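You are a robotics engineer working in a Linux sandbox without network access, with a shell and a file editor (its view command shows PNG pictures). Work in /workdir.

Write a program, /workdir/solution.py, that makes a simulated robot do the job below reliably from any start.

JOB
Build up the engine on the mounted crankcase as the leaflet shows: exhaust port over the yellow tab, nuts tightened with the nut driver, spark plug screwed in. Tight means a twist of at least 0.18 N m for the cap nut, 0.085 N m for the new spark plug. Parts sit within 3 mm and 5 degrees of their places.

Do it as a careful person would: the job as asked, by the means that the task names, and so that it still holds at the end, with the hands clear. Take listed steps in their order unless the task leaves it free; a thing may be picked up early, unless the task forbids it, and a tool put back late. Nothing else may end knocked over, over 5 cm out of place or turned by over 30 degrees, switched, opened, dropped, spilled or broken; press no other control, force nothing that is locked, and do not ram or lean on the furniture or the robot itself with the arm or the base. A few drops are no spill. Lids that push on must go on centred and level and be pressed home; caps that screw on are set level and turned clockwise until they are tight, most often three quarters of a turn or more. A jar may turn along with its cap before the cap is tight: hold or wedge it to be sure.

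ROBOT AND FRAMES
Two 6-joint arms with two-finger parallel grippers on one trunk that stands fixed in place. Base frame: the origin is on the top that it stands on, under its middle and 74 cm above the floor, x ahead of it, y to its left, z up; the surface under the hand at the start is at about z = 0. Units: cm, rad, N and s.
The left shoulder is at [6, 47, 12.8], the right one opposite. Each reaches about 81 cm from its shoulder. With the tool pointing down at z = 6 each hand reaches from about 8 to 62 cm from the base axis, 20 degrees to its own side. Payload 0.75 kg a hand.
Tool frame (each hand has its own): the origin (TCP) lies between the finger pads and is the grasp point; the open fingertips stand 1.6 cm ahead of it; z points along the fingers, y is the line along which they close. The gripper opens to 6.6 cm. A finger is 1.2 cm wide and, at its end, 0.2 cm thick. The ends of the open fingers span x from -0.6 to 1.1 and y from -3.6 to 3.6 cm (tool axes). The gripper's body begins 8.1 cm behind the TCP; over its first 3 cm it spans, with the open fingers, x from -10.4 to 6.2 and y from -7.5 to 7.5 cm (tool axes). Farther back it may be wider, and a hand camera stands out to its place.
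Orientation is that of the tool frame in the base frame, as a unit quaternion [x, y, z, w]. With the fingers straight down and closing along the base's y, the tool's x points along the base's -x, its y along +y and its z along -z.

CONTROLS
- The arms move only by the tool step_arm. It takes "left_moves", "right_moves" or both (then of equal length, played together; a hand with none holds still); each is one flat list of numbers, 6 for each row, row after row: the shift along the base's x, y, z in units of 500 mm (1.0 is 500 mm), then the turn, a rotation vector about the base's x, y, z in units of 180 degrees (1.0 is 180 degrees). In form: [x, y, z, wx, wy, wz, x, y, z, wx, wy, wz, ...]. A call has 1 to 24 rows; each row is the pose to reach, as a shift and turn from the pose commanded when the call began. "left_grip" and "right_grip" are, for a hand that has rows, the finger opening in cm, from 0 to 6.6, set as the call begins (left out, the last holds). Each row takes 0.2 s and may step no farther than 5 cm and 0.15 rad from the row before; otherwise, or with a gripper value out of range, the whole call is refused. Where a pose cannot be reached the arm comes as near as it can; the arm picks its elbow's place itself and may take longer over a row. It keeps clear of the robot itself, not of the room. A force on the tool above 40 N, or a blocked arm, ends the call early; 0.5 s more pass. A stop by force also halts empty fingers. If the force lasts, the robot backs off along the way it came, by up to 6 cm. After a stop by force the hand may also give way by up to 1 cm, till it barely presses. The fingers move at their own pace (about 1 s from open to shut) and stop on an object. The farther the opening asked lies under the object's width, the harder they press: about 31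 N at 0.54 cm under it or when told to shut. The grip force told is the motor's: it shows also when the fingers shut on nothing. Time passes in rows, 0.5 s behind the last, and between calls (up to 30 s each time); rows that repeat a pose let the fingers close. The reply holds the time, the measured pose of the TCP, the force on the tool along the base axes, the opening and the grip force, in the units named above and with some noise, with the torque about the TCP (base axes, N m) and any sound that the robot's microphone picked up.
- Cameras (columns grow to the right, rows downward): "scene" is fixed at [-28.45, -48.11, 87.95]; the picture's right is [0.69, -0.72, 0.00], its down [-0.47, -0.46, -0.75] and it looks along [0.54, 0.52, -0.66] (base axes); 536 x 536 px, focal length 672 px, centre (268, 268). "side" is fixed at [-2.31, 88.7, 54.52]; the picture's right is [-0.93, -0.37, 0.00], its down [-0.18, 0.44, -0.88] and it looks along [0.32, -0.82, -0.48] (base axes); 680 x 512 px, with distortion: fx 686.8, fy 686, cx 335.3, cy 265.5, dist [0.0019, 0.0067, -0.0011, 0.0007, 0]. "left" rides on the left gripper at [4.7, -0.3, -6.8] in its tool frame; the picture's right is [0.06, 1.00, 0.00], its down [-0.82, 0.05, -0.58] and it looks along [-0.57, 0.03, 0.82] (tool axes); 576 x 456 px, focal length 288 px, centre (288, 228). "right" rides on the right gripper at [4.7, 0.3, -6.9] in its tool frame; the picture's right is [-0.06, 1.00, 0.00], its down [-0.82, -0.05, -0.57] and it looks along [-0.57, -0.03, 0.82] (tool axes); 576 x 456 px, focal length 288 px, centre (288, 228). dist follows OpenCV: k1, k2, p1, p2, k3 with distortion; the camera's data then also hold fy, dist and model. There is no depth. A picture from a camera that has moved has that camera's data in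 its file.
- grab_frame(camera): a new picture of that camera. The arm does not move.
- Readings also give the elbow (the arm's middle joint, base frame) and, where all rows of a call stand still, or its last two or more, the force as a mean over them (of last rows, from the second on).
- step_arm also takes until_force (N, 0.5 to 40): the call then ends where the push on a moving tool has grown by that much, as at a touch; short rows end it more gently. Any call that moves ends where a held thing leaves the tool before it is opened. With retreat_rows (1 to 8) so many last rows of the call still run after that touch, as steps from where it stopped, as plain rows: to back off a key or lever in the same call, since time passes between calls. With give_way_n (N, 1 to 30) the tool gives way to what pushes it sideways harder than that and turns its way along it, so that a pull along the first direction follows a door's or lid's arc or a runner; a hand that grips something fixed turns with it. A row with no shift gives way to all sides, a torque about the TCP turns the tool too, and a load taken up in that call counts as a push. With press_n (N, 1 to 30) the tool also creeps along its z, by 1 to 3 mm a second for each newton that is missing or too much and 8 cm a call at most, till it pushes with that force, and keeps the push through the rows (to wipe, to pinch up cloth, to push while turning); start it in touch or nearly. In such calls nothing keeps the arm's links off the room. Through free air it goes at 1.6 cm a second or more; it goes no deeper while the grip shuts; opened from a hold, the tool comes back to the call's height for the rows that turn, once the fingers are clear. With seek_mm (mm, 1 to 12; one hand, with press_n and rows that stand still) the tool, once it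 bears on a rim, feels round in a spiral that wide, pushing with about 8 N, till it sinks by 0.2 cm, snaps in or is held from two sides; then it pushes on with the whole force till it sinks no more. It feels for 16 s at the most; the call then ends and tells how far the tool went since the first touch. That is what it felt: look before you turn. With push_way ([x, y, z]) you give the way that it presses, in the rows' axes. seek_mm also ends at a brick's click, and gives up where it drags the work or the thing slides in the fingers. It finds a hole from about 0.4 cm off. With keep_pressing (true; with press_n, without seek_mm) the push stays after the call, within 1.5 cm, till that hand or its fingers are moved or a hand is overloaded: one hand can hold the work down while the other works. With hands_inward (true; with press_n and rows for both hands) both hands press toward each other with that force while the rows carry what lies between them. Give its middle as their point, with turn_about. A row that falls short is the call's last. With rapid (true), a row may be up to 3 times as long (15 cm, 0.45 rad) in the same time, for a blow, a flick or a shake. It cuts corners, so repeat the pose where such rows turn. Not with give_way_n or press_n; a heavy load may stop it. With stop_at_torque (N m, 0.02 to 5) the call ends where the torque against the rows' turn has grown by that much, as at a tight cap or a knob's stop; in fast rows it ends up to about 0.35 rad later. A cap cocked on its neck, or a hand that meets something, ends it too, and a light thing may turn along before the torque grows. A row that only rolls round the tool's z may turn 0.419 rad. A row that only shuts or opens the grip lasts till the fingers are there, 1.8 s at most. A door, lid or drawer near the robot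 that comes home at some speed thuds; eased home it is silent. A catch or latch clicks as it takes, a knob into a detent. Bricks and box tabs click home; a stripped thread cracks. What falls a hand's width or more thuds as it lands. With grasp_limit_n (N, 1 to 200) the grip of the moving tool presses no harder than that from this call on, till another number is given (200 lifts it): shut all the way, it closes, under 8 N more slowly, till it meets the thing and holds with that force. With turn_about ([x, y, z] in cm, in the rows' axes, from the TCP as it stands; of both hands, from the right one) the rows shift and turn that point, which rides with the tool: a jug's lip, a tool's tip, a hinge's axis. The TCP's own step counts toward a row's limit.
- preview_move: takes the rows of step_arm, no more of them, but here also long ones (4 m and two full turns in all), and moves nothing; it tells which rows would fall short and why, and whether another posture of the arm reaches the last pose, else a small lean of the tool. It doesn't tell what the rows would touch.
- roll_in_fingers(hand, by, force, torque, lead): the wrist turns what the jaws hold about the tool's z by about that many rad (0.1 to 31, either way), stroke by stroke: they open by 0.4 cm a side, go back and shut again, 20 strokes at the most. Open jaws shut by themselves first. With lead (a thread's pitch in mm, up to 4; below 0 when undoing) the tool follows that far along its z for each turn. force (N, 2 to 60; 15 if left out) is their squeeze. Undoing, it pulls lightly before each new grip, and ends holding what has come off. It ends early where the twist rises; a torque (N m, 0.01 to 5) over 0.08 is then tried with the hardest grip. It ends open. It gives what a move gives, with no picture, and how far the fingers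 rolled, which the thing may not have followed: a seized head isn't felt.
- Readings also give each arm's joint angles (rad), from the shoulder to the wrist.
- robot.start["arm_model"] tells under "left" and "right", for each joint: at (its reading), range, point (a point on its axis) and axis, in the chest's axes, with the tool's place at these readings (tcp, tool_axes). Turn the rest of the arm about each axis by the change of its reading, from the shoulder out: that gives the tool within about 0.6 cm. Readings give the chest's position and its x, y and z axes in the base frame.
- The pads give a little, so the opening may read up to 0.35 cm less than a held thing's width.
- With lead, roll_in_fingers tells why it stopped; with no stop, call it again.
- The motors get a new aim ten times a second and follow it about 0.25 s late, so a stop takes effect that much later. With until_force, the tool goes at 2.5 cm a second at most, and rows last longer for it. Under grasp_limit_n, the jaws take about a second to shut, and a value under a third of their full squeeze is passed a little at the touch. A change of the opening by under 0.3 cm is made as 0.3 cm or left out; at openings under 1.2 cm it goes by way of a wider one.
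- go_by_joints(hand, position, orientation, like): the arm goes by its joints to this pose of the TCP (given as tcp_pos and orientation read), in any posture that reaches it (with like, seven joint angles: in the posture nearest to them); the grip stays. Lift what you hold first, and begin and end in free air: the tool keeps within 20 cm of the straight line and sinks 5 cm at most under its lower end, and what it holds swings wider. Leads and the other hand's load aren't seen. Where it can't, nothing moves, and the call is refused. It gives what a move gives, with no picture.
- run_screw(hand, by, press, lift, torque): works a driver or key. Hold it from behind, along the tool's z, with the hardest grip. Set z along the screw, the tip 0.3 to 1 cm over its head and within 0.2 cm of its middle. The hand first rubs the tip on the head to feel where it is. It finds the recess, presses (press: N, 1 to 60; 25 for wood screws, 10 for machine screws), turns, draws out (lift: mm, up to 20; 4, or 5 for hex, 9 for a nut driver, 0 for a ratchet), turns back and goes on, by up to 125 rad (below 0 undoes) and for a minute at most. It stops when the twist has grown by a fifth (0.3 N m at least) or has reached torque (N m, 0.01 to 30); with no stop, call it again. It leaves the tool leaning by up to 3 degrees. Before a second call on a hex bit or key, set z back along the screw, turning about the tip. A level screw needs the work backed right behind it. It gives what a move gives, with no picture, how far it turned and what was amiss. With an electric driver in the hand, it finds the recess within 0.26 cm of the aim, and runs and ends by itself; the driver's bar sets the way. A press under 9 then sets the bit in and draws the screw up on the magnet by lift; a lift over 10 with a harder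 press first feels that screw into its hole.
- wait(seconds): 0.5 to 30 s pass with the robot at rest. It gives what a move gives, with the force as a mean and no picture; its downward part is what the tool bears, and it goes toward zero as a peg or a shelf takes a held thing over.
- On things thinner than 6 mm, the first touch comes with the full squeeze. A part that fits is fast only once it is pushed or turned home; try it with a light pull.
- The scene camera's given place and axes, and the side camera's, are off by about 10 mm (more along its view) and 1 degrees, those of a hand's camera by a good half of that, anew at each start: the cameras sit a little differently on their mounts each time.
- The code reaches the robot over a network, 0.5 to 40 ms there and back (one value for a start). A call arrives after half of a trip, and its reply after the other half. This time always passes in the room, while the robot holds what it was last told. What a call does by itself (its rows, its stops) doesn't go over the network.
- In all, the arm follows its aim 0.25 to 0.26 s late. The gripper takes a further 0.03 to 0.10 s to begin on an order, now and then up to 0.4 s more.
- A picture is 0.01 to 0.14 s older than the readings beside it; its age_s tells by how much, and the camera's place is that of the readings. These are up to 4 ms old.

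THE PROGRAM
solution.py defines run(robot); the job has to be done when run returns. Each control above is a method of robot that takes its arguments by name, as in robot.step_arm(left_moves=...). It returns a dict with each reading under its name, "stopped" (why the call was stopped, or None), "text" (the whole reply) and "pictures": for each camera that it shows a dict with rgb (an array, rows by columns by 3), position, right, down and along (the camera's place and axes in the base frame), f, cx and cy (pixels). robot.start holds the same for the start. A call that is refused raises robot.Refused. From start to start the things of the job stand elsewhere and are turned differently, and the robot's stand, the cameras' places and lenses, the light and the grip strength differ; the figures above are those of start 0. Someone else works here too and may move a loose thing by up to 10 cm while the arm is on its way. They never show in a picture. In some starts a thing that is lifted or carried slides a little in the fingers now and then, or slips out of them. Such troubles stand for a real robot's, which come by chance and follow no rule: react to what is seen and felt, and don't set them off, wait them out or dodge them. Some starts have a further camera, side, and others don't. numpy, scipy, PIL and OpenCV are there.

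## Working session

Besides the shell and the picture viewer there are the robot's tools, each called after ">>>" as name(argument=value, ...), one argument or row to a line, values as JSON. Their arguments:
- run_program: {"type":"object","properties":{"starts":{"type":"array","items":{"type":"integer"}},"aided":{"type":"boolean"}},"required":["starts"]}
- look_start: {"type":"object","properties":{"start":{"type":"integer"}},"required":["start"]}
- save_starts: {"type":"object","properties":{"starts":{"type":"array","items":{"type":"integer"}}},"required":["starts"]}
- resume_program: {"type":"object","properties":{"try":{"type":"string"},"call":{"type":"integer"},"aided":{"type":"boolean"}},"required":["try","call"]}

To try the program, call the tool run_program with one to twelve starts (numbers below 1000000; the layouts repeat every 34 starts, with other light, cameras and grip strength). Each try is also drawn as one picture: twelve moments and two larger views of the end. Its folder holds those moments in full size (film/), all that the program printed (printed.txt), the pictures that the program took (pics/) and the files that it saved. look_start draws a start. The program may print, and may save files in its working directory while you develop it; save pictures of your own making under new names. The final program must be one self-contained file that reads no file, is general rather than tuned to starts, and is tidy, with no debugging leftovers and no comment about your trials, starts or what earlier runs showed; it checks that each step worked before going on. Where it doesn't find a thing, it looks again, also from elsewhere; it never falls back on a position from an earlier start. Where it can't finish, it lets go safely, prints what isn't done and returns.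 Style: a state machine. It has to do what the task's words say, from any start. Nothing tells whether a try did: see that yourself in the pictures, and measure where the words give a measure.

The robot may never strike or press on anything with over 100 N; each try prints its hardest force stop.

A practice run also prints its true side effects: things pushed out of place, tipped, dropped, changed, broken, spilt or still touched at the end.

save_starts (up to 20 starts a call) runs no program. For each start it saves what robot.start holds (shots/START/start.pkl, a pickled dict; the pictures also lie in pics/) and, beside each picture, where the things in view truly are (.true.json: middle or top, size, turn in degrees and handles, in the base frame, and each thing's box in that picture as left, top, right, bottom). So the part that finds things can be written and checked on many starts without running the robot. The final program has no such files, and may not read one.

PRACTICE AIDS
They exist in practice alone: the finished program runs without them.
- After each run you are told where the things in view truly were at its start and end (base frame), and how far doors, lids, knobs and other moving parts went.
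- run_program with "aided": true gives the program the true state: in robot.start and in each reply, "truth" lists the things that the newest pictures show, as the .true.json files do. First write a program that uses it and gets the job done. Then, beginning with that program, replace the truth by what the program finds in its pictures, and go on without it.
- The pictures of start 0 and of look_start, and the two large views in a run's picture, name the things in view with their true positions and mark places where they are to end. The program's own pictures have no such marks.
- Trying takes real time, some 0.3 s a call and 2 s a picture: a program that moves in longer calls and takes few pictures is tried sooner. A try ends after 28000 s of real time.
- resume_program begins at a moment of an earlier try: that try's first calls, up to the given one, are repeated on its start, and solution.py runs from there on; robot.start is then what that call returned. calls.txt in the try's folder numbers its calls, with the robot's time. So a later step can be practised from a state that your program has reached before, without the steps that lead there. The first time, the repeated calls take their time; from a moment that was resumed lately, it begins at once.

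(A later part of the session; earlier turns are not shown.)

```bash
cd /workdir; grep -v "miss" runs/017_start8/log.txt | awk '/tighten cap nut 1/{f=1} f' | cut -c1-200 | head -90
```

```text
[373 580s] == find tighten cap nut 1
[375 582s]    truth [28.1, -37.9, 8.5] [1.6, 15.4] yaw -99.0 tilt 0 mine [ 27.56 -38.01   8.46]
[375 582s] confirm nut driver 0.714 262.019 tint 1.0 [-0.    0.07 -0.02] [-0.11 -0.03  0.3 ]
[375 582s] == decide tighten cap nut 1
[375 582s] off seat [ 13.31 -42.69 -15.75] [-0.11 -0.31 20.48]
[375 582s] == take tighten cap nut 1
[375 582s] plan right 0.87 2.58 0.0 tilts 29.715 30.0 True
[378 586s]    truth [28.1, -37.9, 8.5] [1.6, 15.4] yaw -99.0 tilt 0 mine [ 27.55 -37.93   8.44]
[378 586s] confirm nut driver 0.952 135.205 tint 1.0 [-0.02  0.11 -0.01] [ 0.47 -0.01 -0.4 ]
[381 593s] gripped 2.52 2.58 [ 0.02 -0.02  0.04]
[383 595s]    truth [28.0, -38.0, 12.0] [5.1, 18.9] yaw -99.0 tilt 0 mine [ 27.44 -38.    11.92]
[383 595s] in hand [-0.01  0.03 -0.01] [ 0.22  0.02 -0.05] 0.959 83.402 2.52
[383 595s] == put tighten cap nut 1
[388 609s]    truth [14.8, 4.8, 27.6] [20.7, 34.5] yaw -179.0 tilt 0 mine [14.3   4.71 27.49]
[388 609s] in hand [0.02 0.04 0.02] [-0.07  0.14 -0.24] 0.929 81.752 2.52
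[388 609s] head [0.09 0.06 0.01] 0.045 0.012 2.414
[393 614s] probe [0.13 0.   0.68] asked 0.8 [ 0.5 14.6  3.2]
[394 617s] entered [ 0.06 -0.07 -0.09] [  0.14   0.21 -60.01] [  1.2 -10.8  -3.5]
[395 617s]    truth [14.9, 4.8, 24.2] [17.3, 31.1] yaw 121.0 tilt 1 mine [14.33  4.62 24.09]
[395 617s] in hand [0.01 0.02 0.  ] [-0.14  0.01  0.03] 0.939 73.229 2.52
[396 619s] released [-0.05 -0.09 -0.12] [-0.14  0.02 -0.04]
[398 622s]    truth [14.9, 4.8, 24.2] [17.3, 31.1] yaw 121.0 tilt 0 mine [14.33  4.62 24.09]
[398 622s] confirm nut driver 0.886 281.671 tint 1.0 [-0.09  0.12  0.03] [-0.01  0.41  0.47]
[398 622s] == decide tighten cap nut 1
[398 622s] off seat [-0.02  0.   -0.07] [0.17 0.29 0.39]
[398 622s] == screw tighten cap nut 1
[403 634s]    truth [14.9, 4.8, 24.2] [17.3, 31.1] yaw 121.0 tilt 0 mine [14.29  4.74 24.12]
[403 634s] confirm nut driver 0.826 231.283 tint 1.0 [ 0.02 -0.04  0.04] [-0.03 -0.26  0.46]
[403 634s] standing [ 0.   -0.06  0.58] 0.146 left 320.0 0.0
[406 640s] back [-0.07  0.05  0.09] [-0.24 -0.02 -0.32]
[407 648s] stroke 301.225 [-0.07  0.03 -0.01] [-0.28 -0.14 -0.  ] 2.56 0.02 [  1.6 -14.5   3.3]
[408 652s] back [-0.09  0.01  0.03] [-0.22  0.16 -0.39]
[409 658s] stroke 600.998 [-0.04 -0.01 -0.05] [-0.17 -0.12  0.  ] 2.56 0.01 [  1.1 -14.    5.8]
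[410 662s] back [-0.1   0.01  0.03] [-0.2   0.04 -0.2 ]
[411 670s] stroke 901.001 [ 0.02  0.   -0.06] [-0.17 -0.12  0.  ] 2.56 0.01 [-0.5 -6.6  0.1]
[412 674s] back [-0.13  0.    0.03] [-0.22  0.16 -0.33]
[413 681s] stroke 1200.66 [-0.01  0.02 -0.06] [-0.11 -0.11  0.  ] 2.56 0.02 [  1.5 -15.5   5.8]
[414 686s] back [-0.1   0.02  0.08] [-0.26  0.03  0.03]
[415 693s] stroke 1500.451 [-0.01 -0.04 -0.02] [-0.36 -0.04 -0.  ] 2.56 0.01 [  2.  -13.9   4.4]
[416 697s] back [0.02 0.04 0.03] [-0.28 -0.14 -0.17]
[417 704s] stroke 1800.365 [-0.03 -0.03 -0.01] [-0.31  0.02 -0.  ] 2.56 0.09 [  1.8 -13.1   4.7]
[418 708s] back [-0.04  0.02  0.03] [-0.22 -0.13 -0.35]
[419 714s]   > step_arm {'grasp_limit_n': 12, 'stop_at_torque': 0.108, 'rapid': True, 'left_grip': 0.0} | stopped in row 18 (left hand): the torque grew by the amount asked; the commanded pose is now 
[419 714s] stroke 2069.416 [0.03 0.02 0.05] [-0.11  0.18  0.  ] 2.73 -0.02 [-0.6  4.2  0.7]
[421 716s]    anchor [0.02 0.02 0.  ] [ 0.02 -0.11  0.02]
[424 720s] tighten 0 lag 0.655 M 0.13 -0.01 2.52 [ 0.03 -0.02  0.06] [ 0.5 -9.7 14.9]
[425 721s] tighten 1 lag 1.753 M 0.49 -0.01 2.52 [ 0.03 -0.03  0.05] [-0.4 -0.1  5. ]
[430 729s]    truth [14.8, 4.8, 23.6] [16.7, 30.5] yaw -151.0 tilt 0 mine [14.28  4.75 23.56]
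[430 729s] confirm nut driver 0.865 293.256 tint 1.0 [-0.05 -0.04  0.12] [ 0.07 -0.    0.88]
[430 729s] == decide tighten cap nut 1
[430 729s] off seat [-0.05 -0.04 -0.51] [ 0.07 -0.02 28.96]
[430 729s] == advance tighten cap nut 1
[430 729s] SNAP 9 call 430 real 1779
[430 729s] == decide tighten cap nut 2
[430 729s] off seat [-4.3  -4.3  -0.66] [ 0.    0.   14.33]
[430 729s] == take tighten cap nut 2
[430 729s] plan left 0.137 2.58 0.0 tilts 0.0 0.0 True
[433 736s]    truth [14.8, 4.8, 23.6] [16.7, 30.5] yaw -151.0 tilt 0 mine [14.28  4.75 23.56]
[433 736s] confirm nut driver 0.9 302.256 tint 1.0 [0.02 0.02 0.01] [ 0.02 -0.3  -0.31]
[436 742s] gripped 2.52 2.58 [-0.04 -0.05 -0.11]
[438 744s]    truth [14.9, 4.8, 27.1] [20.2, 34.0] yaw -150.0 tilt 1 mine [14.31  4.76 27.03]
[438 744s] in hand [-0.02 -0.09  0.05] [ 0.65 -0.02 -0.14] 0.759 153.289 2.52
[438 744s] == put tighten cap nut 2
[441 746s]    truth [19.2, 9.2, 27.8] [20.9, 34.7] yaw -164.0 tilt 0 mine [18.61  9.13 27.67]
[441 746s] in hand [ 0.1   0.   -0.01] [ 0.    0.36 -0.27] 0.605 122.815 2.52
[441 746s] head [-0.04 -0.07 -0.03] -0.672 0.514 119.798
[444 750s] probe [-0.05  0.13  1.09] asked 0.8 [ 4.  -8.9  6.2]
[445 753s] entered [0.05 0.11 0.36] [ -0.68  -0.62 -59.67] [ 2.4 -6.5  8.8]
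[446 753s]    truth [19.1, 9.3, 24.2] [17.3, 31.2] yaw 135.0 tilt 1 mine [18.6   9.21 24.56]
[446 753s] in hand [0.12 0.02 0.19] [-0.03  0.83 -1.18] 0.531 112.595 2.52
[447 755s] released [0.17 0.06 0.07] [ 0.   -0.04 -0.1 ]
[449 758s]    truth [19.1, 9.2, 24.2] [17.3, 31.1] yaw 135.0 tilt 0 mine [18.63  9.19 24.37]
[449 758s] confirm nut driver 0.855 284.855 tint 0.8 [-0.07  0.02 -0.19] [ 1.04  0.5  -1.38]
[449 758s] == decide tighten cap nut 2
[449 758s] off seat [ 0.07  0.06 -0.04] [ 0.23 -0.31 -0.53]
[449 758s] == screw tighten cap nut 2
[452 765s]    truth [19.1, 9.2, 24.2] [17.3, 31.1] yaw 135.0 tilt 0 mine [18.62  9.09 24.18]
[452 765s] confirm nut driver 0.862 290.63 tint 1.0 [-0.13 -0.04 -0.  ] [-0.05  0.3   0.2 ]
[452 765s] standing [-0.05  0.    0.59] 0.181 left 320.0 0.0
[455 772s] back [ 0.05 -0.04  0.09] [-0.36 -0.23 -0.29]
[456 779s] stroke 305.02 [-0.04 -0.07 -0.03] [-0.12  0.16  0.  ] 2.56 0.04 [ 1.3 -8.8  0.3]
[457 784s] back [0.06 0.01 0.11] [-0.25 -0.19 -0.38]
[458 790s] stroke 604.975 [-0.04  0.    0.02] [-0.29  0.1  -0.  ] 2.56 0.05 [  2.2 -12.1   5.2]
[459 794s] back [ 0.05 -0.03  0.09] [-0.25 -0.19 -0.38]
[460 802s] stroke 904.931 [-0.06 -0.02  0.01] [-0.23  0.12 -0.  ] 2.56 0.07 [ 0.7 -5.   0. ]
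[461 806s] back [ 0.   -0.04  0.06] [-0.32 -0.33 -0.43]
[462 813s] stroke 1204.772 [ 0.02 -0.06 -0.04] [-0.23  0.12 -0.  ] 2.56 0.05 [  3.2 -12.7   4. ]
[463 818s] back [ 0.03 -0.04  0.01] [-0.19 -0.17 -0.38]
[464 824s] stroke 1504.715 [-0.03 -0.03 -0.08] [-0.09  0.05 -0.  ] 2.56 0.03 [ 1.4 -4.8  0.5]
[465 829s] back [-0.02  0.03  0.03] [-0.16 -0.28 -0.31]
```

```bash
cd /workdir; grep -v "miss" runs/017_start8/log.txt | awk '/put the driver back/{f=1} f' | cut -c1-190 | grep -v " back \["; for s in 0 1 5 8 10 11 13 22 23 31; do echo "-- $s"; grep "tighten [0-9]\|standing\|torque grew" runs/017_start$s/log.txt | cut -c1-130 | sed 's/> step_arm.*stopped in/stop/'; done | head -150
```

```text
[596 1146s] == decide put the driver back
[596 1146s] off seat [-9.   42.76 15.05] [0.02 0.14 7.28]
[596 1146s] == take put the driver back
[596 1146s] plan right 0.446 2.58 0.0 tilts 15.0 14.874 True
[601 1157s]    truth [19.2, 4.8, 23.6] [16.7, 30.5] yaw 28.0 tilt 0 mine [18.58  4.75 23.58]
[601 1157s] confirm nut driver 0.89 176.251 tint 1.0 [ 0.   -0.07 -0.05] [-0.15  0.02  0.37]
[608 1167s] gripped 2.52 2.58 [ 0.08  0.08 -0.03]
[610 1169s]    truth [19.1, 4.5, 27.6] [20.7, 34.5] yaw 27.0 tilt 1 mine [18.56  4.34 27.55]
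[610 1169s] in hand [-0.09 -0.08  0.07] [ 0.58 -0.29 -0.13] 0.668 175.731 2.52
[610 1169s] == put put the driver back
[613 1174s]    truth [28.2, -38.4, 13.4] [6.5, 20.3] yaw 80.0 tilt 0 mine [ 27.63 -38.45  13.26]
[613 1174s] in hand [ 0.03  0.   -0.01] [-0.01  0.03  0.02] 0.602 158.398 2.52
[613 1174s] confirm driver stand 0.878 91.297 tint 0.854 [-0.08  0.12 -0.09] [ 0.53 -0.44 -0.38]
[622 1183s] probe [ 0.15 -0.17  2.36] asked 1.75 [ 0.   0.  12.4]
[622 1183s] entered [ 0.15 -0.17  2.36] [ 0.56 -0.27 -0.83] [ 0.   0.  12.4]
[623 1183s]    truth [28.1, -38.1, 10.9] [4.0, 17.8] yaw 80.0 tilt 1 mine [ 27.53 -38.2   10.8 ]
[623 1183s] in hand [-0.01  0.03 -0.  ] [-0.24 -0.04 -0.04] 0.602 158.212 2.52
[625 1185s]    truth [28.2, -38.3, 13.3] [6.4, 20.2] yaw 79.0 tilt 1 mine [ 27.66 -38.4   13.22]
[625 1185s] in hand [ 0.    0.01 -0.  ] [-0.08  0.02  0.03] 0.603 158.539 2.52
[625 1185s] confirm driver stand 0.905 95.069 tint 0.841 [ 0.01  0.05 -0.04] [ 0.55 -0.25 -0.05]
[633 1193s] probe [ 0.18 -0.35  2.31] asked 1.75 [-0.5 -1.  12.3]
[633 1193s] entered [ 0.18 -0.35  2.31] [ 0.3  -0.39 -0.62] [-0.5 -1.  12.3]
[634 1193s]    truth [28.2, -38.3, 10.9] [4.0, 17.8] yaw 80.0 tilt 1 mine [ 27.66 -38.42  10.8 ]
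[634 1193s] in hand [-0.  0.  0.] [-0.02 -0.01 -0.02] 0.589 155.38 2.52
[636 1194s]    truth [28.3, -38.4, 13.4] [6.4, 20.3] yaw 80.0 tilt 1 mine [ 27.75 -38.44  13.3 ]
[636 1194s] in hand [ 0.    0.01 -0.  ] [-0.03  0.01  0.11] 0.607 159.583 2.52
[636 1194s] confirm driver stand 0.908 97.115 tint 0.834 [ 0.02  0.02 -0.03] [ 0.46  0.02 -0.14]
[649 1207s] probe [ 0.12 -0.3   2.34] asked 1.75 [-0.4  0.9 12.5]
[650 1224s]   > step_arm {'press_n': 7, 'push_way': [0, 0, -1], 'seek_mm': 4} | None | the right tool went since the first touch: [-0.47, -0.23, -0.32] stops so far: 1, the hardest at 44 N
[651 1224s]    anchor [ 0.   -0.    0.01] [0.   0.   0.11]
[651 1224s] sought [-0.3  -0.53  2.01]
[651 1224s] entered [-0.3  -0.53  2.01] [ 0.47 -0.36 -0.77] [5.7 0.6 5.4]
[652 1224s]    truth [27.7, -38.5, 10.9] [4.0, 17.9] yaw 80.0 tilt 2 mine [ 27.24 -38.64  10.5 ]
[652 1224s] in hand [-0.09 -0.01 -0.27] [ 0.05  0.3  -0.34] 0.569 148.962 2.52
[654 1226s]    truth [28.1, -38.1, 13.2] [6.3, 20.1] yaw 81.0 tilt 1 mine [ 27.52 -38.2   13.06]
[654 1226s] in hand [-0.2  0.  -0. ] [-0.12 -1.75 -0.03] 0.626 160.754 2.52
[654 1226s] confirm driver stand 0.892 73.104 tint 0.871 [-0.   -0.    0.01] [-0.21 -0.13  0.  ]
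[661 1233s] probe [-0.02  0.02  1.54] asked 1.75 [0.9 1.6 4.2]
[661 1233s] entered [-0.02  0.02  1.54] [-0.01 -0.05  0.5 ] [0.9 1.6 4.2]
[662 1233s]    truth [28.0, -37.9, 10.2] [3.3, 17.1] yaw 81.0 tilt 0 mine [ 27.51 -37.96  10.08]
[662 1233s] in hand [-0. -0.  0.] [-0.01 -0.01 -0.12] 0.57 146.551 2.52
[665 1237s] released [-0.03 -0.01 -0.33] [ 0.04 -0.02 -0.2 ]
[667 1240s]    truth [28.0, -37.9, 8.5] [1.6, 15.4] yaw 81.0 tilt 0 mine [ 27.56 -38.     8.53]
[667 1240s] confirm nut driver 0.697 221.041 tint 0.763 [-0.06  0.02 -0.08] [-0.01 -0.09 -0.46]
[667 1240s] == decide put the driver back
[667 1240s] off seat [ 0.02 -0.14  0.08] [-1.34  0.72  0.11]
[667 1240s] == advance put the driver back
[667 1240s] SNAP 13 call 667 real 3194
[667 1240s] == find screw in the spark plug
[671 1249s]    truth [30.8, 8.7, 1.0] [0.0, 1.9] yaw -33.0 tilt 90 mine [30.32  8.56  0.97]
[674 1254s]    truth [30.8, 8.7, 1.0] [0.0, 1.9] yaw -33.0 tilt 90 mine [30.32  8.56  0.97]
[674 1254s] located spark plug 0.896 0.545
[674 1254s] == decide screw in the spark plug
[674 1254s] off seat [ 15.46   4.19 -16.85] [ 76.6  -47.3   -2.64]
[674 1254s] == take screw in the spark plug
[674 1254s] plan left 2.219 2.2 0.3 tilts 15.01 75.0 True
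[677 1258s]    truth [30.8, 8.7, 1.0] [0.0, 1.9] yaw -33.0 tilt 90 mine [30.33  8.73  0.97]
[677 1258s] confirm spark plug 0.741 197.057 tint 0.45 [-0.14 -0.2   0.02] [-0.75  0.38  0.01]
[683 1265s] gripped 2.06 2.2 [ 0.   -0.02  0.15]
[685 1266s]    truth [30.7, 8.8, 2.8] [1.8, 3.7] yaw -33.0 tilt 90 mine [30.09  8.62  2.88]
[685 1266s] in hand [ 0.   -0.02 -0.  ] [0.01 0.48 0.34] 0.691 149.328 2.06
[685 1266s] == put screw in the spark plug
[689 1273s]    truth [16.9, 6.8, 22.7] [19.8, 25.7] yaw -16.0 tilt 2 mine [16.35  6.8  22.86]
[689 1273s] in hand [ 0.04 -0.01  0.01] [0.02 0.96 0.05] 0.668 143.527 2.06
[689 1273s] head [-0.02 -0.08 -0.  ] -0.775 0.691 99.487
[692 1276s] probe [ 0.02  0.03 -0.34] asked -0.3 [-1.4  2.4  5.5]
[693 1279s] entered [ 0.07  0.02 -0.35] [  0.11  -0.22 -44.86] [-6.1  6.  -0.1]
[694 1280s] pulled 0.027 [ -1.2  -2.2 -15. ] 2.06
[696 1283s] released [ 0.07  0.04 -0.31] [-0.01  0.02  0.02]
[698 1285s]    truth [17.0, 7.0, 20.2] [17.3, 23.1] yaw -60.0 tilt 0 mine [16.47  6.89 20.34]
[698 1285s] confirm spark plug 0.75 195.064 tint 0.247 [-0.13 -0.12 -0.33] [-0.05 -0.49  1.29]
[698 1285s] == decide screw in the spark plug
[698 1285s] off seat [-0.08 -0.13 -0.65] [ 0.17 -0.72  0.54]
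[698 1285s] == screw screw in the spark plug
[701 1291s]    truth [17.0, 7.0, 20.2] [17.3, 23.1] yaw -60.0 tilt 0 mine [16.32  6.76 20.01]
[701 1291s] confirm spark plug 0.765 168.982 tint 0.105 [0.08 0.09 0.03] [-0.5   0.65  0.24]
[701 1291s] standing [-0.   -0.07  0.21] 0.334 left 310.0 0.0
[708 1305s] stroke 290.348 [-0.16  0.05 -0.08] [-0.06  0.18  0.  ] 1.85 0.03 [ 1.6 -8.   0.7]
[710 1317s] stroke 590.053 [-0.07 -0.03 -0.  ] [-0.2   0.03 -0.  ] 1.85 0.03 [ 1.2 -7.9 -0.5]
[712 1328s] stroke 889.867 [-0.1  -0.01 -0.1 ] [-0.01  0.2   0.  ] 1.85 0.04 [ 2.2 -9.3  0.7]
[714 1337s]   > step_arm {'grasp_limit_n': 12, 'stop_at_torque': 0.051000000000000004, 'rapid': True, 'left_grip': 0.0} | stopped in row 11 (left hand): the torque grew by the amount asked; 
[714 1337s] stroke 1018.941 [ 0.02 -0.14  0.04] [-0.23  0.14 -0.  ] 1.85 -0.14 [ 0.8 -1.3  1.3]
[716 1339s]    anchor [ 0.01 -0.03 -0.  ] [-0.11 -0.03  0.11]
[719 1342s] tighten 0 lag 0.767 M 0.1 0.1 1.78 [-0.09  0.05  0.09] [-2.1  2.7  3.8]
[720 1343s] tighten 1 lag 0.467 M 0.14 0.1 1.78 [-0.07  0.04  0.08] [-3.6  9.5  0.4]
[721 1344s] tighten 2 lag 0.677 M 0.15 0.1 1.78 [-0.07  0.05  0.08] [-6.  16.3  0.1]
[726 1351s]    truth [17.0, 7.0, 19.8] [16.9, 22.7] yaw -5.0 tilt 0 mine [16.44  6.91 19.82]
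[726 1351s] confirm spark plug 0.855 188.849 tint 0.09 [-0.03 -0.07  0.28] [ 0.2  -0.29 -0.85]
[726 1351s] == decide screw in the spark plug
[726 1351s] off seat [-0.03 -0.07 -0.56] [ 0.21 -0.28 -6.04]
[726 1351s] == advance screw in the spark plug
[726 1351s] SNAP 14 call 726 real 3598
[726 1351s] == finish []
[727 1354s] == report []
[727 1354s] TIME UP
-- 0
[429 668s] standing [-0.    0.09  0.58] 0.158 left 320.0 0.0
[445 745s]   stop row 17 (left 
[451 751s] tighten 0 lag -0.059 M 0.04 -0.01 2.52 [-0.02 -0.04  0.07] [  6.2 -12.3   5.9]
[452 752s] tighten 1 lag 0.151 M 0.04 -0.01 2.52 [-0.    0.01  0.08] [  6.8 -17.    7.8]
[453 753s] tighten 2 lag 0.932 M 0.16 -0.01 2.52 [-0.01  0.02  0.08] [  5.6 -11.2   2.9]
[454 754s] tighten 3 lag 1.558 M 0.37 -0.01 2.52 [-0.01  0.01  0.08] [ 3.2 -7.3  1.3]
-- 1
[412 640s] standing [0.03 0.03 0.58] 0.103 right 170.0 45.0
[449 826s]   stop row 13 (righ
[454 833s] tighten 0 lag 0.354 M 0.43 0.09 2.57 [0.02 0.03 0.07] [ -3.3 -10.4  -1.3]
[490 885s] standing [ 0.04 -0.03  0.52] 0.077 left 170.0 30.0
[527 1080s]   stop row 13 (left
[532 1087s] tighten 0 lag 0.921 M 0.36 0.05 2.57 [0.05 0.08 0.13] [-8.8  9.2 -0.5]
[563 1129s] standing [ 0.06 -0.02  0.59] 0.129 left 320.0 0.0
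[580 1217s]   stop row 19 (left
[588 1226s] tighten 0 lag 1.032 M 0.35 -0.02 2.54 [-0.09  0.01  0.11] [  3.8 -11.1   7. ]
[620 1275s] standing [-0.09  0.21  0.54] 0.705 right 140.0 30.0
[658 1459s]   stop row 12 (rig
[663 1464s] tighten 0 lag 0.26 M 0.13 -0.08 2.54 [0.01 0.01 0.25] [ -4.8 -11.9  -6.5]
[664 1465s] tighten 1 lag 0.803 M 0.52 -0.08 2.54 [-0.02  0.02  0.25] [ -4.2 -14.5  -7. ]
-- 5
[390 614s] standing [-0.08  0.    0.63] 0.046 left 320.0 0.0
[406 690s]   stop row 18 (left 
[413 697s] tighten 0 lag 1.318 M 0.39 0.1 2.58 [-0.08 -0.02  0.03] [  3.5 -17.4   7.2]
[458 761s] standing [-0.04 -0.43  0.68] 1.545 left 320.0 0.0
[475 839s]   stop row 19 (left 
[481 847s] tighten 0 lag 1.501 M 0.41 0.09 2.55 [ 0.03 -0.02  0.01] [  5.3 -14.    7.5]
[516 903s] standing [ 0.02 -0.08  0.68] 0.282 left 320.0 0.0
[535 987s]   stop row 6 (left h
[540 992s] tighten 0 lag -0.156 M 0.06 0.0 2.55 [ 0.01 -0.02  0.03] [ 1.1 -5.6 10.9]
[541 993s] tighten 1 lag 0.074 M 0.08 0.0 2.55 [ 0.02 -0.    0.03] [-1.7  5.   0.4]
[542 994s] tighten 2 lag 0.855 M 0.3 0.0 2.55 [0.01 0.01 0.03] [-3.   8.8  0.6]
[543 995s] tighten 3 lag 1.613 M 0.36 0.0 2.55 [0.02 0.02 0.04] [-4.9 11.7 -0.6]
[575 1041s] standing [-0.06  0.01  0.65] 0.08 left 180.0 15.0
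[603 1194s]   stop row 6 (left 
[608 1199s] tighten 0 lag 1.497 M 0.46 0.12 2.61 [-0.04 -0.   -0.07] [  3.9 -17.7   8.2]
-- 8
[403 634s] standing [ 0.   -0.06  0.58] 0.146 left 320.0 0.0
[419 714s]   stop row 18 (left 
[424 720s] tighten 0 lag 0.655 M 0.13 -0.01 2.52 [ 0.03 -0.02  0.06] [ 0.5 -9.7 14.9]
[425 721s] tighten 1 lag 1.753 M 0.49 -0.01 2.52 [ 0.03 -0.03  0.05] [-0.4 -0.1  5. ]
[452 765s] standing [-0.05  0.    0.59] 0.181 left 320.0 0.0
[468 846s]   stop row 18 (left 
[473 852s] tighten 0 lag -0.058 M 0.01 0.0 2.52 [ 0.05 -0.03 -0.15] [-0.2  6.2 -8.3]
[474 853s] tighten 1 lag 1.022 M 0.23 0.0 2.52 [ 0.05 -0.05 -0.08] [-0.4  3.6 -6.6]
[475 854s] tighten 2 lag 1.599 M 0.42 0.0 2.52 [ 0.06 -0.03 -0.07] [ -1.1  -0.4 -13.6]
[510 908s] standing [-0.   -0.08  0.59] 0.139 left 320.0 0.0
[527 988s]   stop row 18 (left 
[534 996s] tighten 0 lag 0.284 M 0.18 0.02 2.52 [ 0.    0.01 -0.03] [  0.6 -10.8   5.8]
[535 997s] tighten 1 lag 1.409 M 0.35 0.02 2.52 [-0.03 -0.   -0.03] [-1.1 -4.3 -6.8]
[566 1052s] standing [-0.02  0.    0.55] 0.124 left 320.0 0.0
[584 1131s]   stop row 19 (left
[589 1138s] tighten 0 lag 0.078 M 0.06 -0.02 2.52 [-0.04  0.01 -0.03] [-2.2  6.2 -0.4]
[590 1139s] tighten 1 lag 0.301 M 0.06 -0.02 2.52 [ 0.    0.02 -0.02] [  3.7 -13.1   9.2]
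[591 1140s] tighten 2 lag 1.275 M 0.36 -0.02 2.52 [-0.01  0.01 -0.02] [  3.7 -10.3   2.4]
[701 1291s] standing [-0.   -0.07  0.21] 0.334 left 310.0 0.0
[714 1337s]   > step_arm {'grasp_limit_n': 12, 'stop_at_torque': 0.051000000000000004, 'rapid': True, 'left_grip': 0.0} | stopped 
[719 1342s] tighten 0 lag 0.767 M 0.1 0.1 1.78 [-0.09  0.05  0.09] [-2.1  2.7  3.8]
[720 1343s] tighten 1 lag 0.467 M 0.14 0.1 1.78 [-0.07  0.04  0.08] [-3.6  9.5  0.4]
[721 1344s] tighten 2 lag 0.677 M 0.15 0.1 1.78 [-0.07  0.05  0.08] [-6.  16.3  0.1]
-- 10
[353 562s] standing [ 0.13 -0.07  0.8 ] 0.813 right 160.0 0.0
[374 633s]   > step_arm {'grasp_limit_n': 12, 'stop_at_torque': 0.051000000000000004, 'rapid': True, 'right_grip': 0.0} | stopped 
[379 638s] tighten 0 lag 0.133 M 0.07 0.01 1.79 [0.01 0.01 0.06] [4.3 6.4 9.6]
[380 639s] tighten 1 lag 0.355 M 0.19 0.01 1.79 [-0.05  0.04  0.07] [-1.  -2.2  5.6]
-- 11
[367 597s] standing [0.1  0.05 0.63] 0.533 right 310.0 0.0
[383 669s]   stop row 18 (righ
[389 676s] tighten 0 lag 0.04 M 0.0 0.03 2.54 [ 0.08  0.04 -0.25] [-4.9 -7.3 -8. ]
[390 677s] tighten 1 lag -0.035 M 0.04 0.03 2.54 [ 0.1   0.02 -0.24] [-1.8 -5.5 -3.1]
[391 678s] tighten 2 lag 0.113 M 0.15 0.03 2.54 [ 0.09  0.01 -0.23] [-3.6 -8.8 -8.5]
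[392 679s] tighten 3 lag 1.126 M 0.3 0.03 2.54 [ 0.02 -0.02 -0.19] [ -3.4  -9.  -12.4]
[393 680s] tighten 4 lag 1.448 M 0.46 0.03 2.54 [ 0.01 -0.   -0.19] [ -3.8 -10.8  -8.2]
[426 729s] standing [0.04 0.01 0.56] 0.102 right 320.0 0.0
[442 806s]   stop row 17 (righ
[449 813s] tighten 0 lag 0.345 M 0.05 0.0 2.54 [-0.05 -0.02  0.31] [-2.3 -2.6 -7. ]
[450 814s] tighten 1 lag 0.274 M 0.07 0.0 2.54 [-0.07  0.04  0.03] [-4.2 -3.5 -1.7]
[451 815s] tighten 2 lag 0.511 M 0.07 0.0 2.54 [-0.03  0.04 -0.12] [-10.6 -12.5 -10.2]
[452 816s] tighten 3 lag 1.309 M 0.33 0.0 2.54 [-0.01  0.09 -0.14] [ 7.5 10.3 14.3]
[484 864s] standing [0.03 0.01 0.61] 0.257 right 320.0 0.0
[503 943s]   stop row 18 (righ
[510 950s] tighten 0 lag 0.527 M 0.16 -0.03 2.54 [ 0.01 -0.04 -0.01] [ 9.4 14.4  7.4]
[511 951s] tighten 1 lag 1.553 M 0.41 -0.03 2.56 [ 0.03 -0.06 -0.02] [5.1 6.2 5.1]
[545 995s] standing [ 0.03 -0.01  0.61] 0.247 right 320.0 0.0
[564 1077s]   stop row 19 (rig
[570 1085s] tighten 0 lag -0.156 M 0.02 0.0 2.54 [ 0.13 -0.   -0.09] [-2.8 -6.2 -0.3]
[571 1086s] tighten 1 lag 0.629 M 0.24 0.0 2.54 [ 0.13 -0.01 -0.08] [8.7 6.7 6.1]
[572 1087s] tighten 2 lag 0.837 M 0.25 0.0 2.54 [ 0.09 -0.01 -0.06] [ 0.  -1.7 -5.9]
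[573 1088s] tighten 3 lag 1.216 M 0.4 0.0 2.54 [ 0.09 -0.01 -0.06] [10.1  9.4 -0.1]
-- 13
[370 565s] standing [0.13 0.05 0.68] 0.444 right 320.0 0.0
[388 645s]   stop row 19 (righ
[393 652s] tighten 0 lag 0.542 M 0.12 -0.01 2.52 [0.03 0.1  0.08] [ 7.8 10.8 10.6]
[394 653s] tighten 1 lag 1.211 M 0.27 -0.01 2.52 [0.04 0.09 0.08] [ 9.7 11.8  9. ]
[395 654s] tighten 2 lag 1.139 M 0.33 -0.01 2.52 [0.04 0.05 0.07] [ 8.8 12.2  5.5]
[428 704s] standing [0.13 0.02 0.46] 0.566 right 320.0 0.0
[445 791s]   stop row 19 (righ
[450 799s] tighten 0 lag 0.768 M 0.23 0.0 2.52 [ 0.03 -0.02  0.04] [10.5 15.1  6.7]
[451 800s] tighten 1 lag 1.142 M 0.33 0.0 2.52 [ 0.02 -0.02  0.04] [14.2 18.5 12.1]
[481 850s] standing [ 0.11 -0.07  0.5 ] 0.555 right 320.0 0.0
[499 927s]   stop row 19 (righ
[504 934s] tighten 0 lag 0.095 M 0.07 0.0 2.52 [0.   0.03 0.05] [ 8.3 13.   5.5]
[505 935s] tighten 1 lag 0.234 M 0.06 0.0 2.52 [-0.02  0.04  0.06] [ 9.3 14.3  6.2]
[506 936s] tighten 2 lag 1.072 M 0.35 0.0 2.52 [-0.01  0.04  0.06] [ 4.6  6.8 -4. ]
[561 1016s] standing [-0.02 -0.05  0.54] 0.299 right 310.0 0.0
[578 1094s]   stop row 15 (rig
[584 1100s] tighten 0 lag 0.193 M 0.05 0.02 2.52 [-0.03  0.08  0.06] [1.3 2.  2.7]
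[585 1101s] tighten 1 lag 0.172 M 0.01 0.02 2.52 [-0.04  0.09  0.06] [1.7 5.3 1.5]
[586 1102s] tighten 2 lag 0.151 M 0.08 0.02 2.52 [-0.03  0.1   0.06] [ 2.9  4.5 -2.1]
[587 1103s] tighten 3 lag 1.566 M 0.42 0.02 2.52 [-0.02  0.09  0.07] [11.  13.5  5. ]
-- 22
[350 561s] standing [0.04 0.01 0.64] 0.17 right 320.0 0.0
[366 635s]   stop row 17 (righ
[371 640s] tighten 0 lag -0.274 M 0.04 0.03 2.52 [ 0.   -0.   -0.27] [ -3.5 -11.   -7.1]
[372 641s] tighten 1 lag -0.072 M 0.04 0.03 2.52 [ 0.01 -0.01 -0.11] [ -4.1 -12.7  -7.6]
[373 642s] tighten 2 lag 0.007 M 0.0 0.03 2.52 [0.03 0.   0.01] [ -4.1 -10.3  -8.4]
[374 643s] tighten 3 lag 0.86 M 0.26 0.03 2.52 [0.01 0.   0.02] [ 5.8 10.5  9.2]
[375 644s] tighten 4 lag 1.415 M 0.47 0.03 2.52 [0.02 0.01 0.01] [ 6.5 11.   6. ]
[406 694s] standing [0.06 0.05 0.63] 0.469 right 320.0 0.0
[423 769s]   stop row 19 (righ
[431 780s] tighten 0 lag 0.169 M 0.03 -0.05 2.52 [ 0.05 -0.04  0.1 ] [-2.3 -2.2  0.1]
[432 781s] tighten 1 lag 0.36 M 0.09 -0.05 2.52 [0.05 0.01 0.  ] [-3.6 -8.1 -2.2]
[433 782s] tighten 2 lag 1.335 M 0.43 -0.05 2.52 [0.01 0.02 0.02] [ 6.4 13.5  3.4]
[760 1291s] standing [-0.01  0.02  0.68] 1.324 left 320.0 0.0
[773 1339s]   > step_arm {'grasp_limit_n': 12, 'stop_at_torque': 0.051000000000000004, 'rapid': True, 'left_grip': 0.0} | stopped 
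[778 1344s] tighten 0 lag 1.302 M 0.31 -0.03 1.8 [-0.   -0.01 -0.2 ] [-3.5  7.   0.5]
-- 23
[411 683s] standing [ 0.   -0.01  0.57] 0.451 left 320.0 0.0
[422 727s]   > step_arm {'grasp_limit_n': 12, 'stop_at_torque': 0.051000000000000004, 'rapid': True, 'left_grip': 0.0} | stopped i
[427 733s] tighten 0 lag 0.002 M 0.0 0.04 1.8 [ 0.   -0.01  0.2 ] [-4.1  6.9 -8.1]
[428 734s] tighten 1 lag 0.556 M 0.18 0.04 1.8 [ 0.04 -0.01 -0.05] [  9.7 -17.5   5.4]
-- 31
[452 727s] standing [ 0.09 -0.1   0.65] 0.918 left 310.0 0.0
[464 773s]   > step_arm {'grasp_limit_n': 12, 'stop_at_torque': 0.051000000000000004, 'rapid': True, 'left_grip': 0.0} | stopped i
[469 778s] tighten 0 lag -0.072 M -0.03 -0.02 1.79 [-0.01 -0.02 -0.01] [  2.9 -11.    1.6]
[470 779s] tighten 1 lag 0.81 M 0.16 -0.02 1.79 [-0.   -0.01 -0.01] [ 2.3 -7.   0. ]
```

```bash
cd /workdir; grep -h "sound\|heard" runs/017_start*/log.txt | cut -c1-200 | head; cat > dev/lg.sh <<'EOF'
#!/bin/bash
# lg.sh RUN START FROM TO
awk -v a=$3 -v b=$4 '{n=substr($1,2)+0; if(n>=a&&n<=b) print}' /workdir/runs/$1_start$2/log.txt | grep -v "${5:- miss \| back \[}" | cut -c1-${W:-180}
EOF
chmod +x dev/lg.sh; echo; dev/lg.sh 017 10 196 282; echo; dev/lg.sh 017 2 199 262
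```

```text
[491 805s]   > step_arm {} | stopped in row 4 (left hand): the held thing left the tool; the commanded pose is now the measured one | heard: thud stops so far: 2, the hardest at 45 N stopped in row 4 

[196 320s]    truth [31.9, -8.1, 16.8] [15.5, 18.1] yaw 0.0 tilt 0 mine [31.85 -8.24 16.8 ]
[196 320s] confirm head 0.737 197.504 tint 0.0 [-0.07 -0.04 -0.07] [-0.25  0.46  0.24]
[196 320s] == decide fit the head
[196 320s] off seat [-0.07 -0.04 -0.07] [-0.25  0.46  0.24]
[196 320s] == advance fit the head
[196 320s] SNAP 4 call 196 real 859
[196 320s] == find start cap nut 1
[200 325s]    truth [44.4, -4.7, 0.7] [0.0, 1.5] yaw 8.0 tilt 0 mine [44.22 -5.02  0.72]
[203 331s]    truth [44.4, -4.7, 0.7] [0.0, 1.5] yaw 8.0 tilt 0 mine [44.22 -5.02  0.72]
[203 331s] located cap nut 1 0.57 0.636
[203 331s] hollow [np.float64(0.474639376996196)]
[203 331s] confirm cap nut 1 0.637 257.197 tint 0.0 [ 0.   -0.    0.02] [-0.07 -0.09  0.07]
[203 331s] == decide start cap nut 1
[203 331s] off seat [ 14.6    5.43 -17.26] [-0.41  0.06 -7.44]
[203 331s] == take start cap nut 1
[203 331s] plan right 1.165 1.3 0.0 tilts 0.124 0.379 True
[206 339s]    truth [44.4, -4.7, 0.7] [0.0, 1.5] yaw 8.0 tilt 0 mine [44.29 -4.94  0.78]
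[206 339s] confirm cap nut 1 0.651 124.388 tint 0.0 [-0.04  0.01 -0.01] [ 0.12 -0.37  0.32]
[209 343s] gripped 1.23 1.3 [0.12 0.05 0.18]
[211 344s]    truth [44.5, -4.7, 2.8] [2.1, 3.5] yaw 8.0 tilt 0 mine [44.34 -4.94  2.84]
[211 344s] in hand [-0.02 -0.   -0.  ] [ 0.01 -0.05 -0.05] 0.622 57.245 1.23
[211 344s] == put start cap nut 1
[215 350s]    truth [29.8, -10.2, 20.3] [19.6, 21.1] yaw 30.0 tilt 0 mine [ 29.67 -10.38  20.39]
[215 350s] in hand [-0. -0.  0.] [-0.02  0.04 -0.  ] 0.884 80.457 1.23
[215 350s] head [-0.07 -0.03  0.05] 0.109 0.769 106.945
[215 350s] stud [0.04 0.03 0.  ] 0.683 43.052
[222 357s] probe [0.05 0.06 0.18] asked -0.3 [ 9.6 13.9  6.5]
[223 359s] entered [0.06 0.07 0.15] [  0.75  -0.21 -45.02] [ 7.9 12.4  5.6]
[224 361s] pulled 0.681 [ -6.3  -7.1 -22.9] 1.23
[226 363s]    truth [29.9, -10.1, 18.2] [17.4, 18.9] yaw 29.0 tilt 0 mine [ 29.66 -10.34  19.05]
[226 363s] in hand [-0.2  -0.01 -0.03] [  0.04 -15.67  -0.05] 0.579 52.1 1.18
[226 363s] head [-0.07 -0.01  0.08] 0.195 0.744 91.491
[226 363s] stud [0.02 0.01 0.  ] 0.316 19.889
[235 372s] probe [-0.05  0.01  1.09] asked -0.3 [ 6.4  8.9 27.2]
[236 374s] entered [0.   0.13 1.09] [  2.04  -0.2  -45.14] [ 9.4 10.7 13.1]
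[237 375s] pulled 0.848 [-6.5 -6.9 -6. ] 1.18
[239 377s]    truth [29.7, -10.2, 19.5] [18.7, 20.4] yaw 29.0 tilt 6 mine [ 29.67 -10.38  20.41]
[239 377s] in hand [ 0.04 -0.01  0.  ] [ 0.03 -0.51 -0.03] 0.635 57.81 1.18
[239 377s] head [-0.02 -0.02 -0.05] -0.147 0.682 55.946
[239 377s] stud [ 0.01 -0.    0.  ] 0.499 26.442
[248 386s] probe [0.09 0.05 1.11] asked -0.3 [ 7.8  9.8 25.3]
[249 403s]   > step_arm {'press_n': 7, 'push_way': [0, 0, -1], 'seek_mm': 4} | None | the right tool went since the first touch: [0.46, 0.28, -0.14]
[250 404s]    anchor [0.   0.   0.01] [-0. -0.  0.]
[250 404s] sought [0.52 0.3  1.01]
[251 406s] entered [ 0.55 -0.08  0.97] [  1.08  -0.21 -44.69] [ 7.1  2.9 12.4]
[252 407s] pulled 0.044 [-10.8 -11.1 -21.1] 1.18
[254 410s] released [ 0.5  -0.06  1.11] [-0.06  0.01  0.1 ]
[256 411s]    truth [29.9, -10.1, 18.1] [17.4, 18.9] yaw -15.0 tilt 0 mine [ 30.18 -10.49  18.96]
[256 411s] confirm cap nut 1 0.534 114.23 tint 0.0 [-0.18  0.03  0.41] [ 0.27 -0.71 -1.73]
[256 411s] == decide start cap nut 1
[256 411s] off seat [ 0.32 -0.07  1.33] [ 0.66 -1.33 -1.41]
[256 411s] == take start cap nut 1
[256 411s] plan right 0.821 1.3 0.0 tilts 1.79 0.379 True
[258 415s]    truth [29.9, -10.1, 18.1] [17.4, 18.9] yaw -15.0 tilt 0 mine [ 29.99 -10.46  19.38]
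[258 415s] confirm cap nut 1 0.566 108.089 tint 0.0 [-0.08  0.11 -0.01] [-0.84  0.35  6.29]
[263 421s] gripped 0.0 1.3 [-0.02  0.04  0.08]
[265 423s] TROUBLE the fingers did not close on the cap nut 1 as they should
[265 423s] == recover start cap nut 1
[266 424s]    anchor [-0.19 -0.    0.42] [ 0.09 -0.68  0.  ]
[267 425s]    anchor [-0.01 -0.03  0.1 ] [ 0.  0. -0.]
[267 425s] == find start cap nut 1
[269 428s]    truth [29.9, -10.1, 18.1] [17.4, 18.9] yaw -15.0 tilt 0 mine [ 29.92 -10.35  19.36]
[271 431s]    truth [29.9, -10.1, 18.1] [17.4, 18.9] yaw -15.0 tilt 0 mine [ 29.92 -10.35  19.36]
[271 431s] confirm cap nut 1 0.488 185.794 tint 0.0 [-0.2  -0.01 -0.08] [ 0.16  0.37 -4.92]
[271 431s] == decide start cap nut 1
[271 431s] off seat [0.04 0.03 1.24] [ 0.03 -0.58 -0.03]
[271 431s] == take start cap nut 1
[271 431s] plan right 0.82 1.3 0.0 tilts 0.813 0.379 True
[274 439s]    truth [29.9, -10.1, 18.1] [17.4, 18.9] yaw -15.0 tilt 0 mine [ 29.72 -10.35  19.29]
[274 439s] confirm cap nut 1 0.51 109.072 tint 0.0 [-0.27  0.08  0.01] [0.36 0.31 5.88]
[278 444s] gripped 0.0 1.3 [ 0.07 -0.05 -0.01]
[280 447s] TROUBLE the fingers did not close on the cap nut 1 as they should
[280 447s] == recover start cap nut 1
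[281 447s]    anchor [ 0.04 -0.03 -0.2 ] [-0.04  0.28  0.  ]
[282 448s]    anchor [0.03 0.02 0.07] [-0.1   0.06  0.  ]
[282 448s] == find start cap nut 1

[199 322s]    truth [26.9, -3.1, 16.8] [15.5, 18.1] yaw 0.0 tilt 0 mine [27.26 -3.14 16.73]
[199 322s] confirm head 0.911 208.549 tint 0.0 [-0.05 -0.07  0.02] [-0.16  0.24 -0.17]
[199 322s] == decide fit the head
[199 322s] off seat [-0.05 -0.07  0.02] [-0.16  0.24 -0.17]
[199 322s] == advance fit the head
[199 322s] SNAP 4 call 199 real 813
[199 322s] == find start cap nut 1
[203 331s]    truth [39.8, -31.6, 0.7] [0.0, 1.5] yaw -21.0 tilt 0 mine [ 40.16 -31.62   0.72]
[206 336s]    truth [39.8, -31.6, 0.7] [0.0, 1.5] yaw -21.0 tilt 0 mine [ 40.16 -31.62   0.72]
[206 336s] located cap nut 1 0.669 0.744
[206 336s] hollow [np.float64(0.4120402360759005)]
[206 336s] confirm cap nut 1 0.751 268.923 tint 0.0 [ 0.01 -0.   -0.  ] [-0.04 -0.17 -0.79]
[206 336s] == decide start cap nut 1
[206 336s] off seat [ 15.13 -26.34 -17.27] [-0.18  0.07 -6.19]
[206 336s] == take start cap nut 1
[206 336s] plan right 0.831 1.3 0.0 tilts 0.185 0.292 True
[209 342s]    truth [39.8, -31.6, 0.7] [0.0, 1.5] yaw -21.0 tilt 0 mine [ 40.25 -31.64   0.71]
[209 342s] confirm cap nut 1 0.738 140.953 tint 0.0 [ 0.   -0.01  0.  ] [0.19 0.25 0.31]
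[212 346s] gripped 1.23 1.3 [0.14 0.05 0.12]
[214 347s]    truth [39.7, -31.5, 2.8] [2.0, 3.5] yaw -21.0 tilt 0 mine [ 40.18 -31.6    2.75]
[214 347s] in hand [-0.02 -0.   -0.01] [ 0.   -0.29 -0.02] 0.821 78.038 1.23
[214 347s] == put start cap nut 1
[217 352s]    truth [24.7, -5.3, 20.3] [19.6, 21.1] yaw -15.0 tilt 0 mine [25.06 -5.4  20.33]
[217 352s] in hand [ 0.  0. -0.] [ 0.02 -0.16 -0.12] 0.866 82.295 1.23
[217 352s] head [-0.03 -0.07 -0.03] -0.069 0.797 105.227
[217 352s] stud [-0.03 -0.07 -0.  ] 0.792 49.892
[223 358s] probe [0.07 0.12 0.24] asked -0.3 [ 3.9  6.7 18.2]
[224 360s] entered [0.04 0.15 0.2 ] [  1.02   0.01 -44.76] [ 7.7 16.2  6. ]
[225 362s] pulled 0.328 [ -5.2  -7.5 -20.7] 1.23
[227 365s] released [0.05 0.19 0.49] [ 0.04  0.03 -0.02]
[229 366s]    truth [24.8, -5.2, 18.1] [17.4, 18.9] yaw -60.0 tilt 0 mine [25.03 -5.32 18.47]
[229 366s] confirm cap nut 1 0.823 157.195 tint 0.0 [ 0.04  0.01 -0.03] [-0.4   0.36  0.5 ]
[229 366s] == decide start cap nut 1
[229 366s] off seat [-0.04  0.01  0.46] [ 0.75 -0.22  0.62]
[229 366s] == take start cap nut 1
[229 366s] plan right 1.156 1.3 0.0 tilts 1.021 0.292 True
[233 377s]    truth [24.8, -5.2, 18.1] [17.4, 18.9] yaw -60.0 tilt 0 mine [25.07 -5.3  18.44]
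[233 377s] confirm cap nut 1 0.877 167.592 tint 0.0 [ 0.11 -0.   -0.03] [-0.26  0.96 -0.89]
[238 382s] gripped 1.23 1.3 [0.07 0.02 0.13]
[239 384s]   > step_arm {} | stopped in row 3 (right hand): the held thing left the tool; the commanded pose is now the measured one | stopped in row 3 (right hand): the held thing
[239 384s] TROUBLE the cap nut 1 did not come up
[239 384s] == recover start cap nut 1
[240 385s]    anchor [-0.33 -0.05  0.05] [0.   0.   0.11]
[241 386s]    anchor [-0.01 -0.    0.01] [ 0.  0. -0.]
[241 386s] == search start cap nut 1
[244 391s]    look
[249 400s]    look
[254 408s]    look
[254 408s] lead 0.352 [27.23  4.05  0.  ]
[258 418s]    truth [22.2, -5.9, 1.5] [0.8, 2.3] yaw 116.0 tilt 0 mine [27.23  4.05  0.72]
[260 420s]    truth [22.2, -5.9, 1.5] [0.8, 2.3] yaw 116.0 tilt 0 mine [27.23  4.05  0.72]
[260 420s] located cap nut 1 0.356 0.418
[262 422s]    truth [22.2, -5.9, 1.5] [0.8, 2.3] yaw 116.0 tilt 0 mine [25.66  2.46  1.46]
[262 422s] hollow [np.float64(0.19138998758455478)]
[262 422s] confirm cap nut 1 0.415 256.075 tint 0.0 [-0.02  0.05  0.  ] [0.08 0.05 4.16]
```

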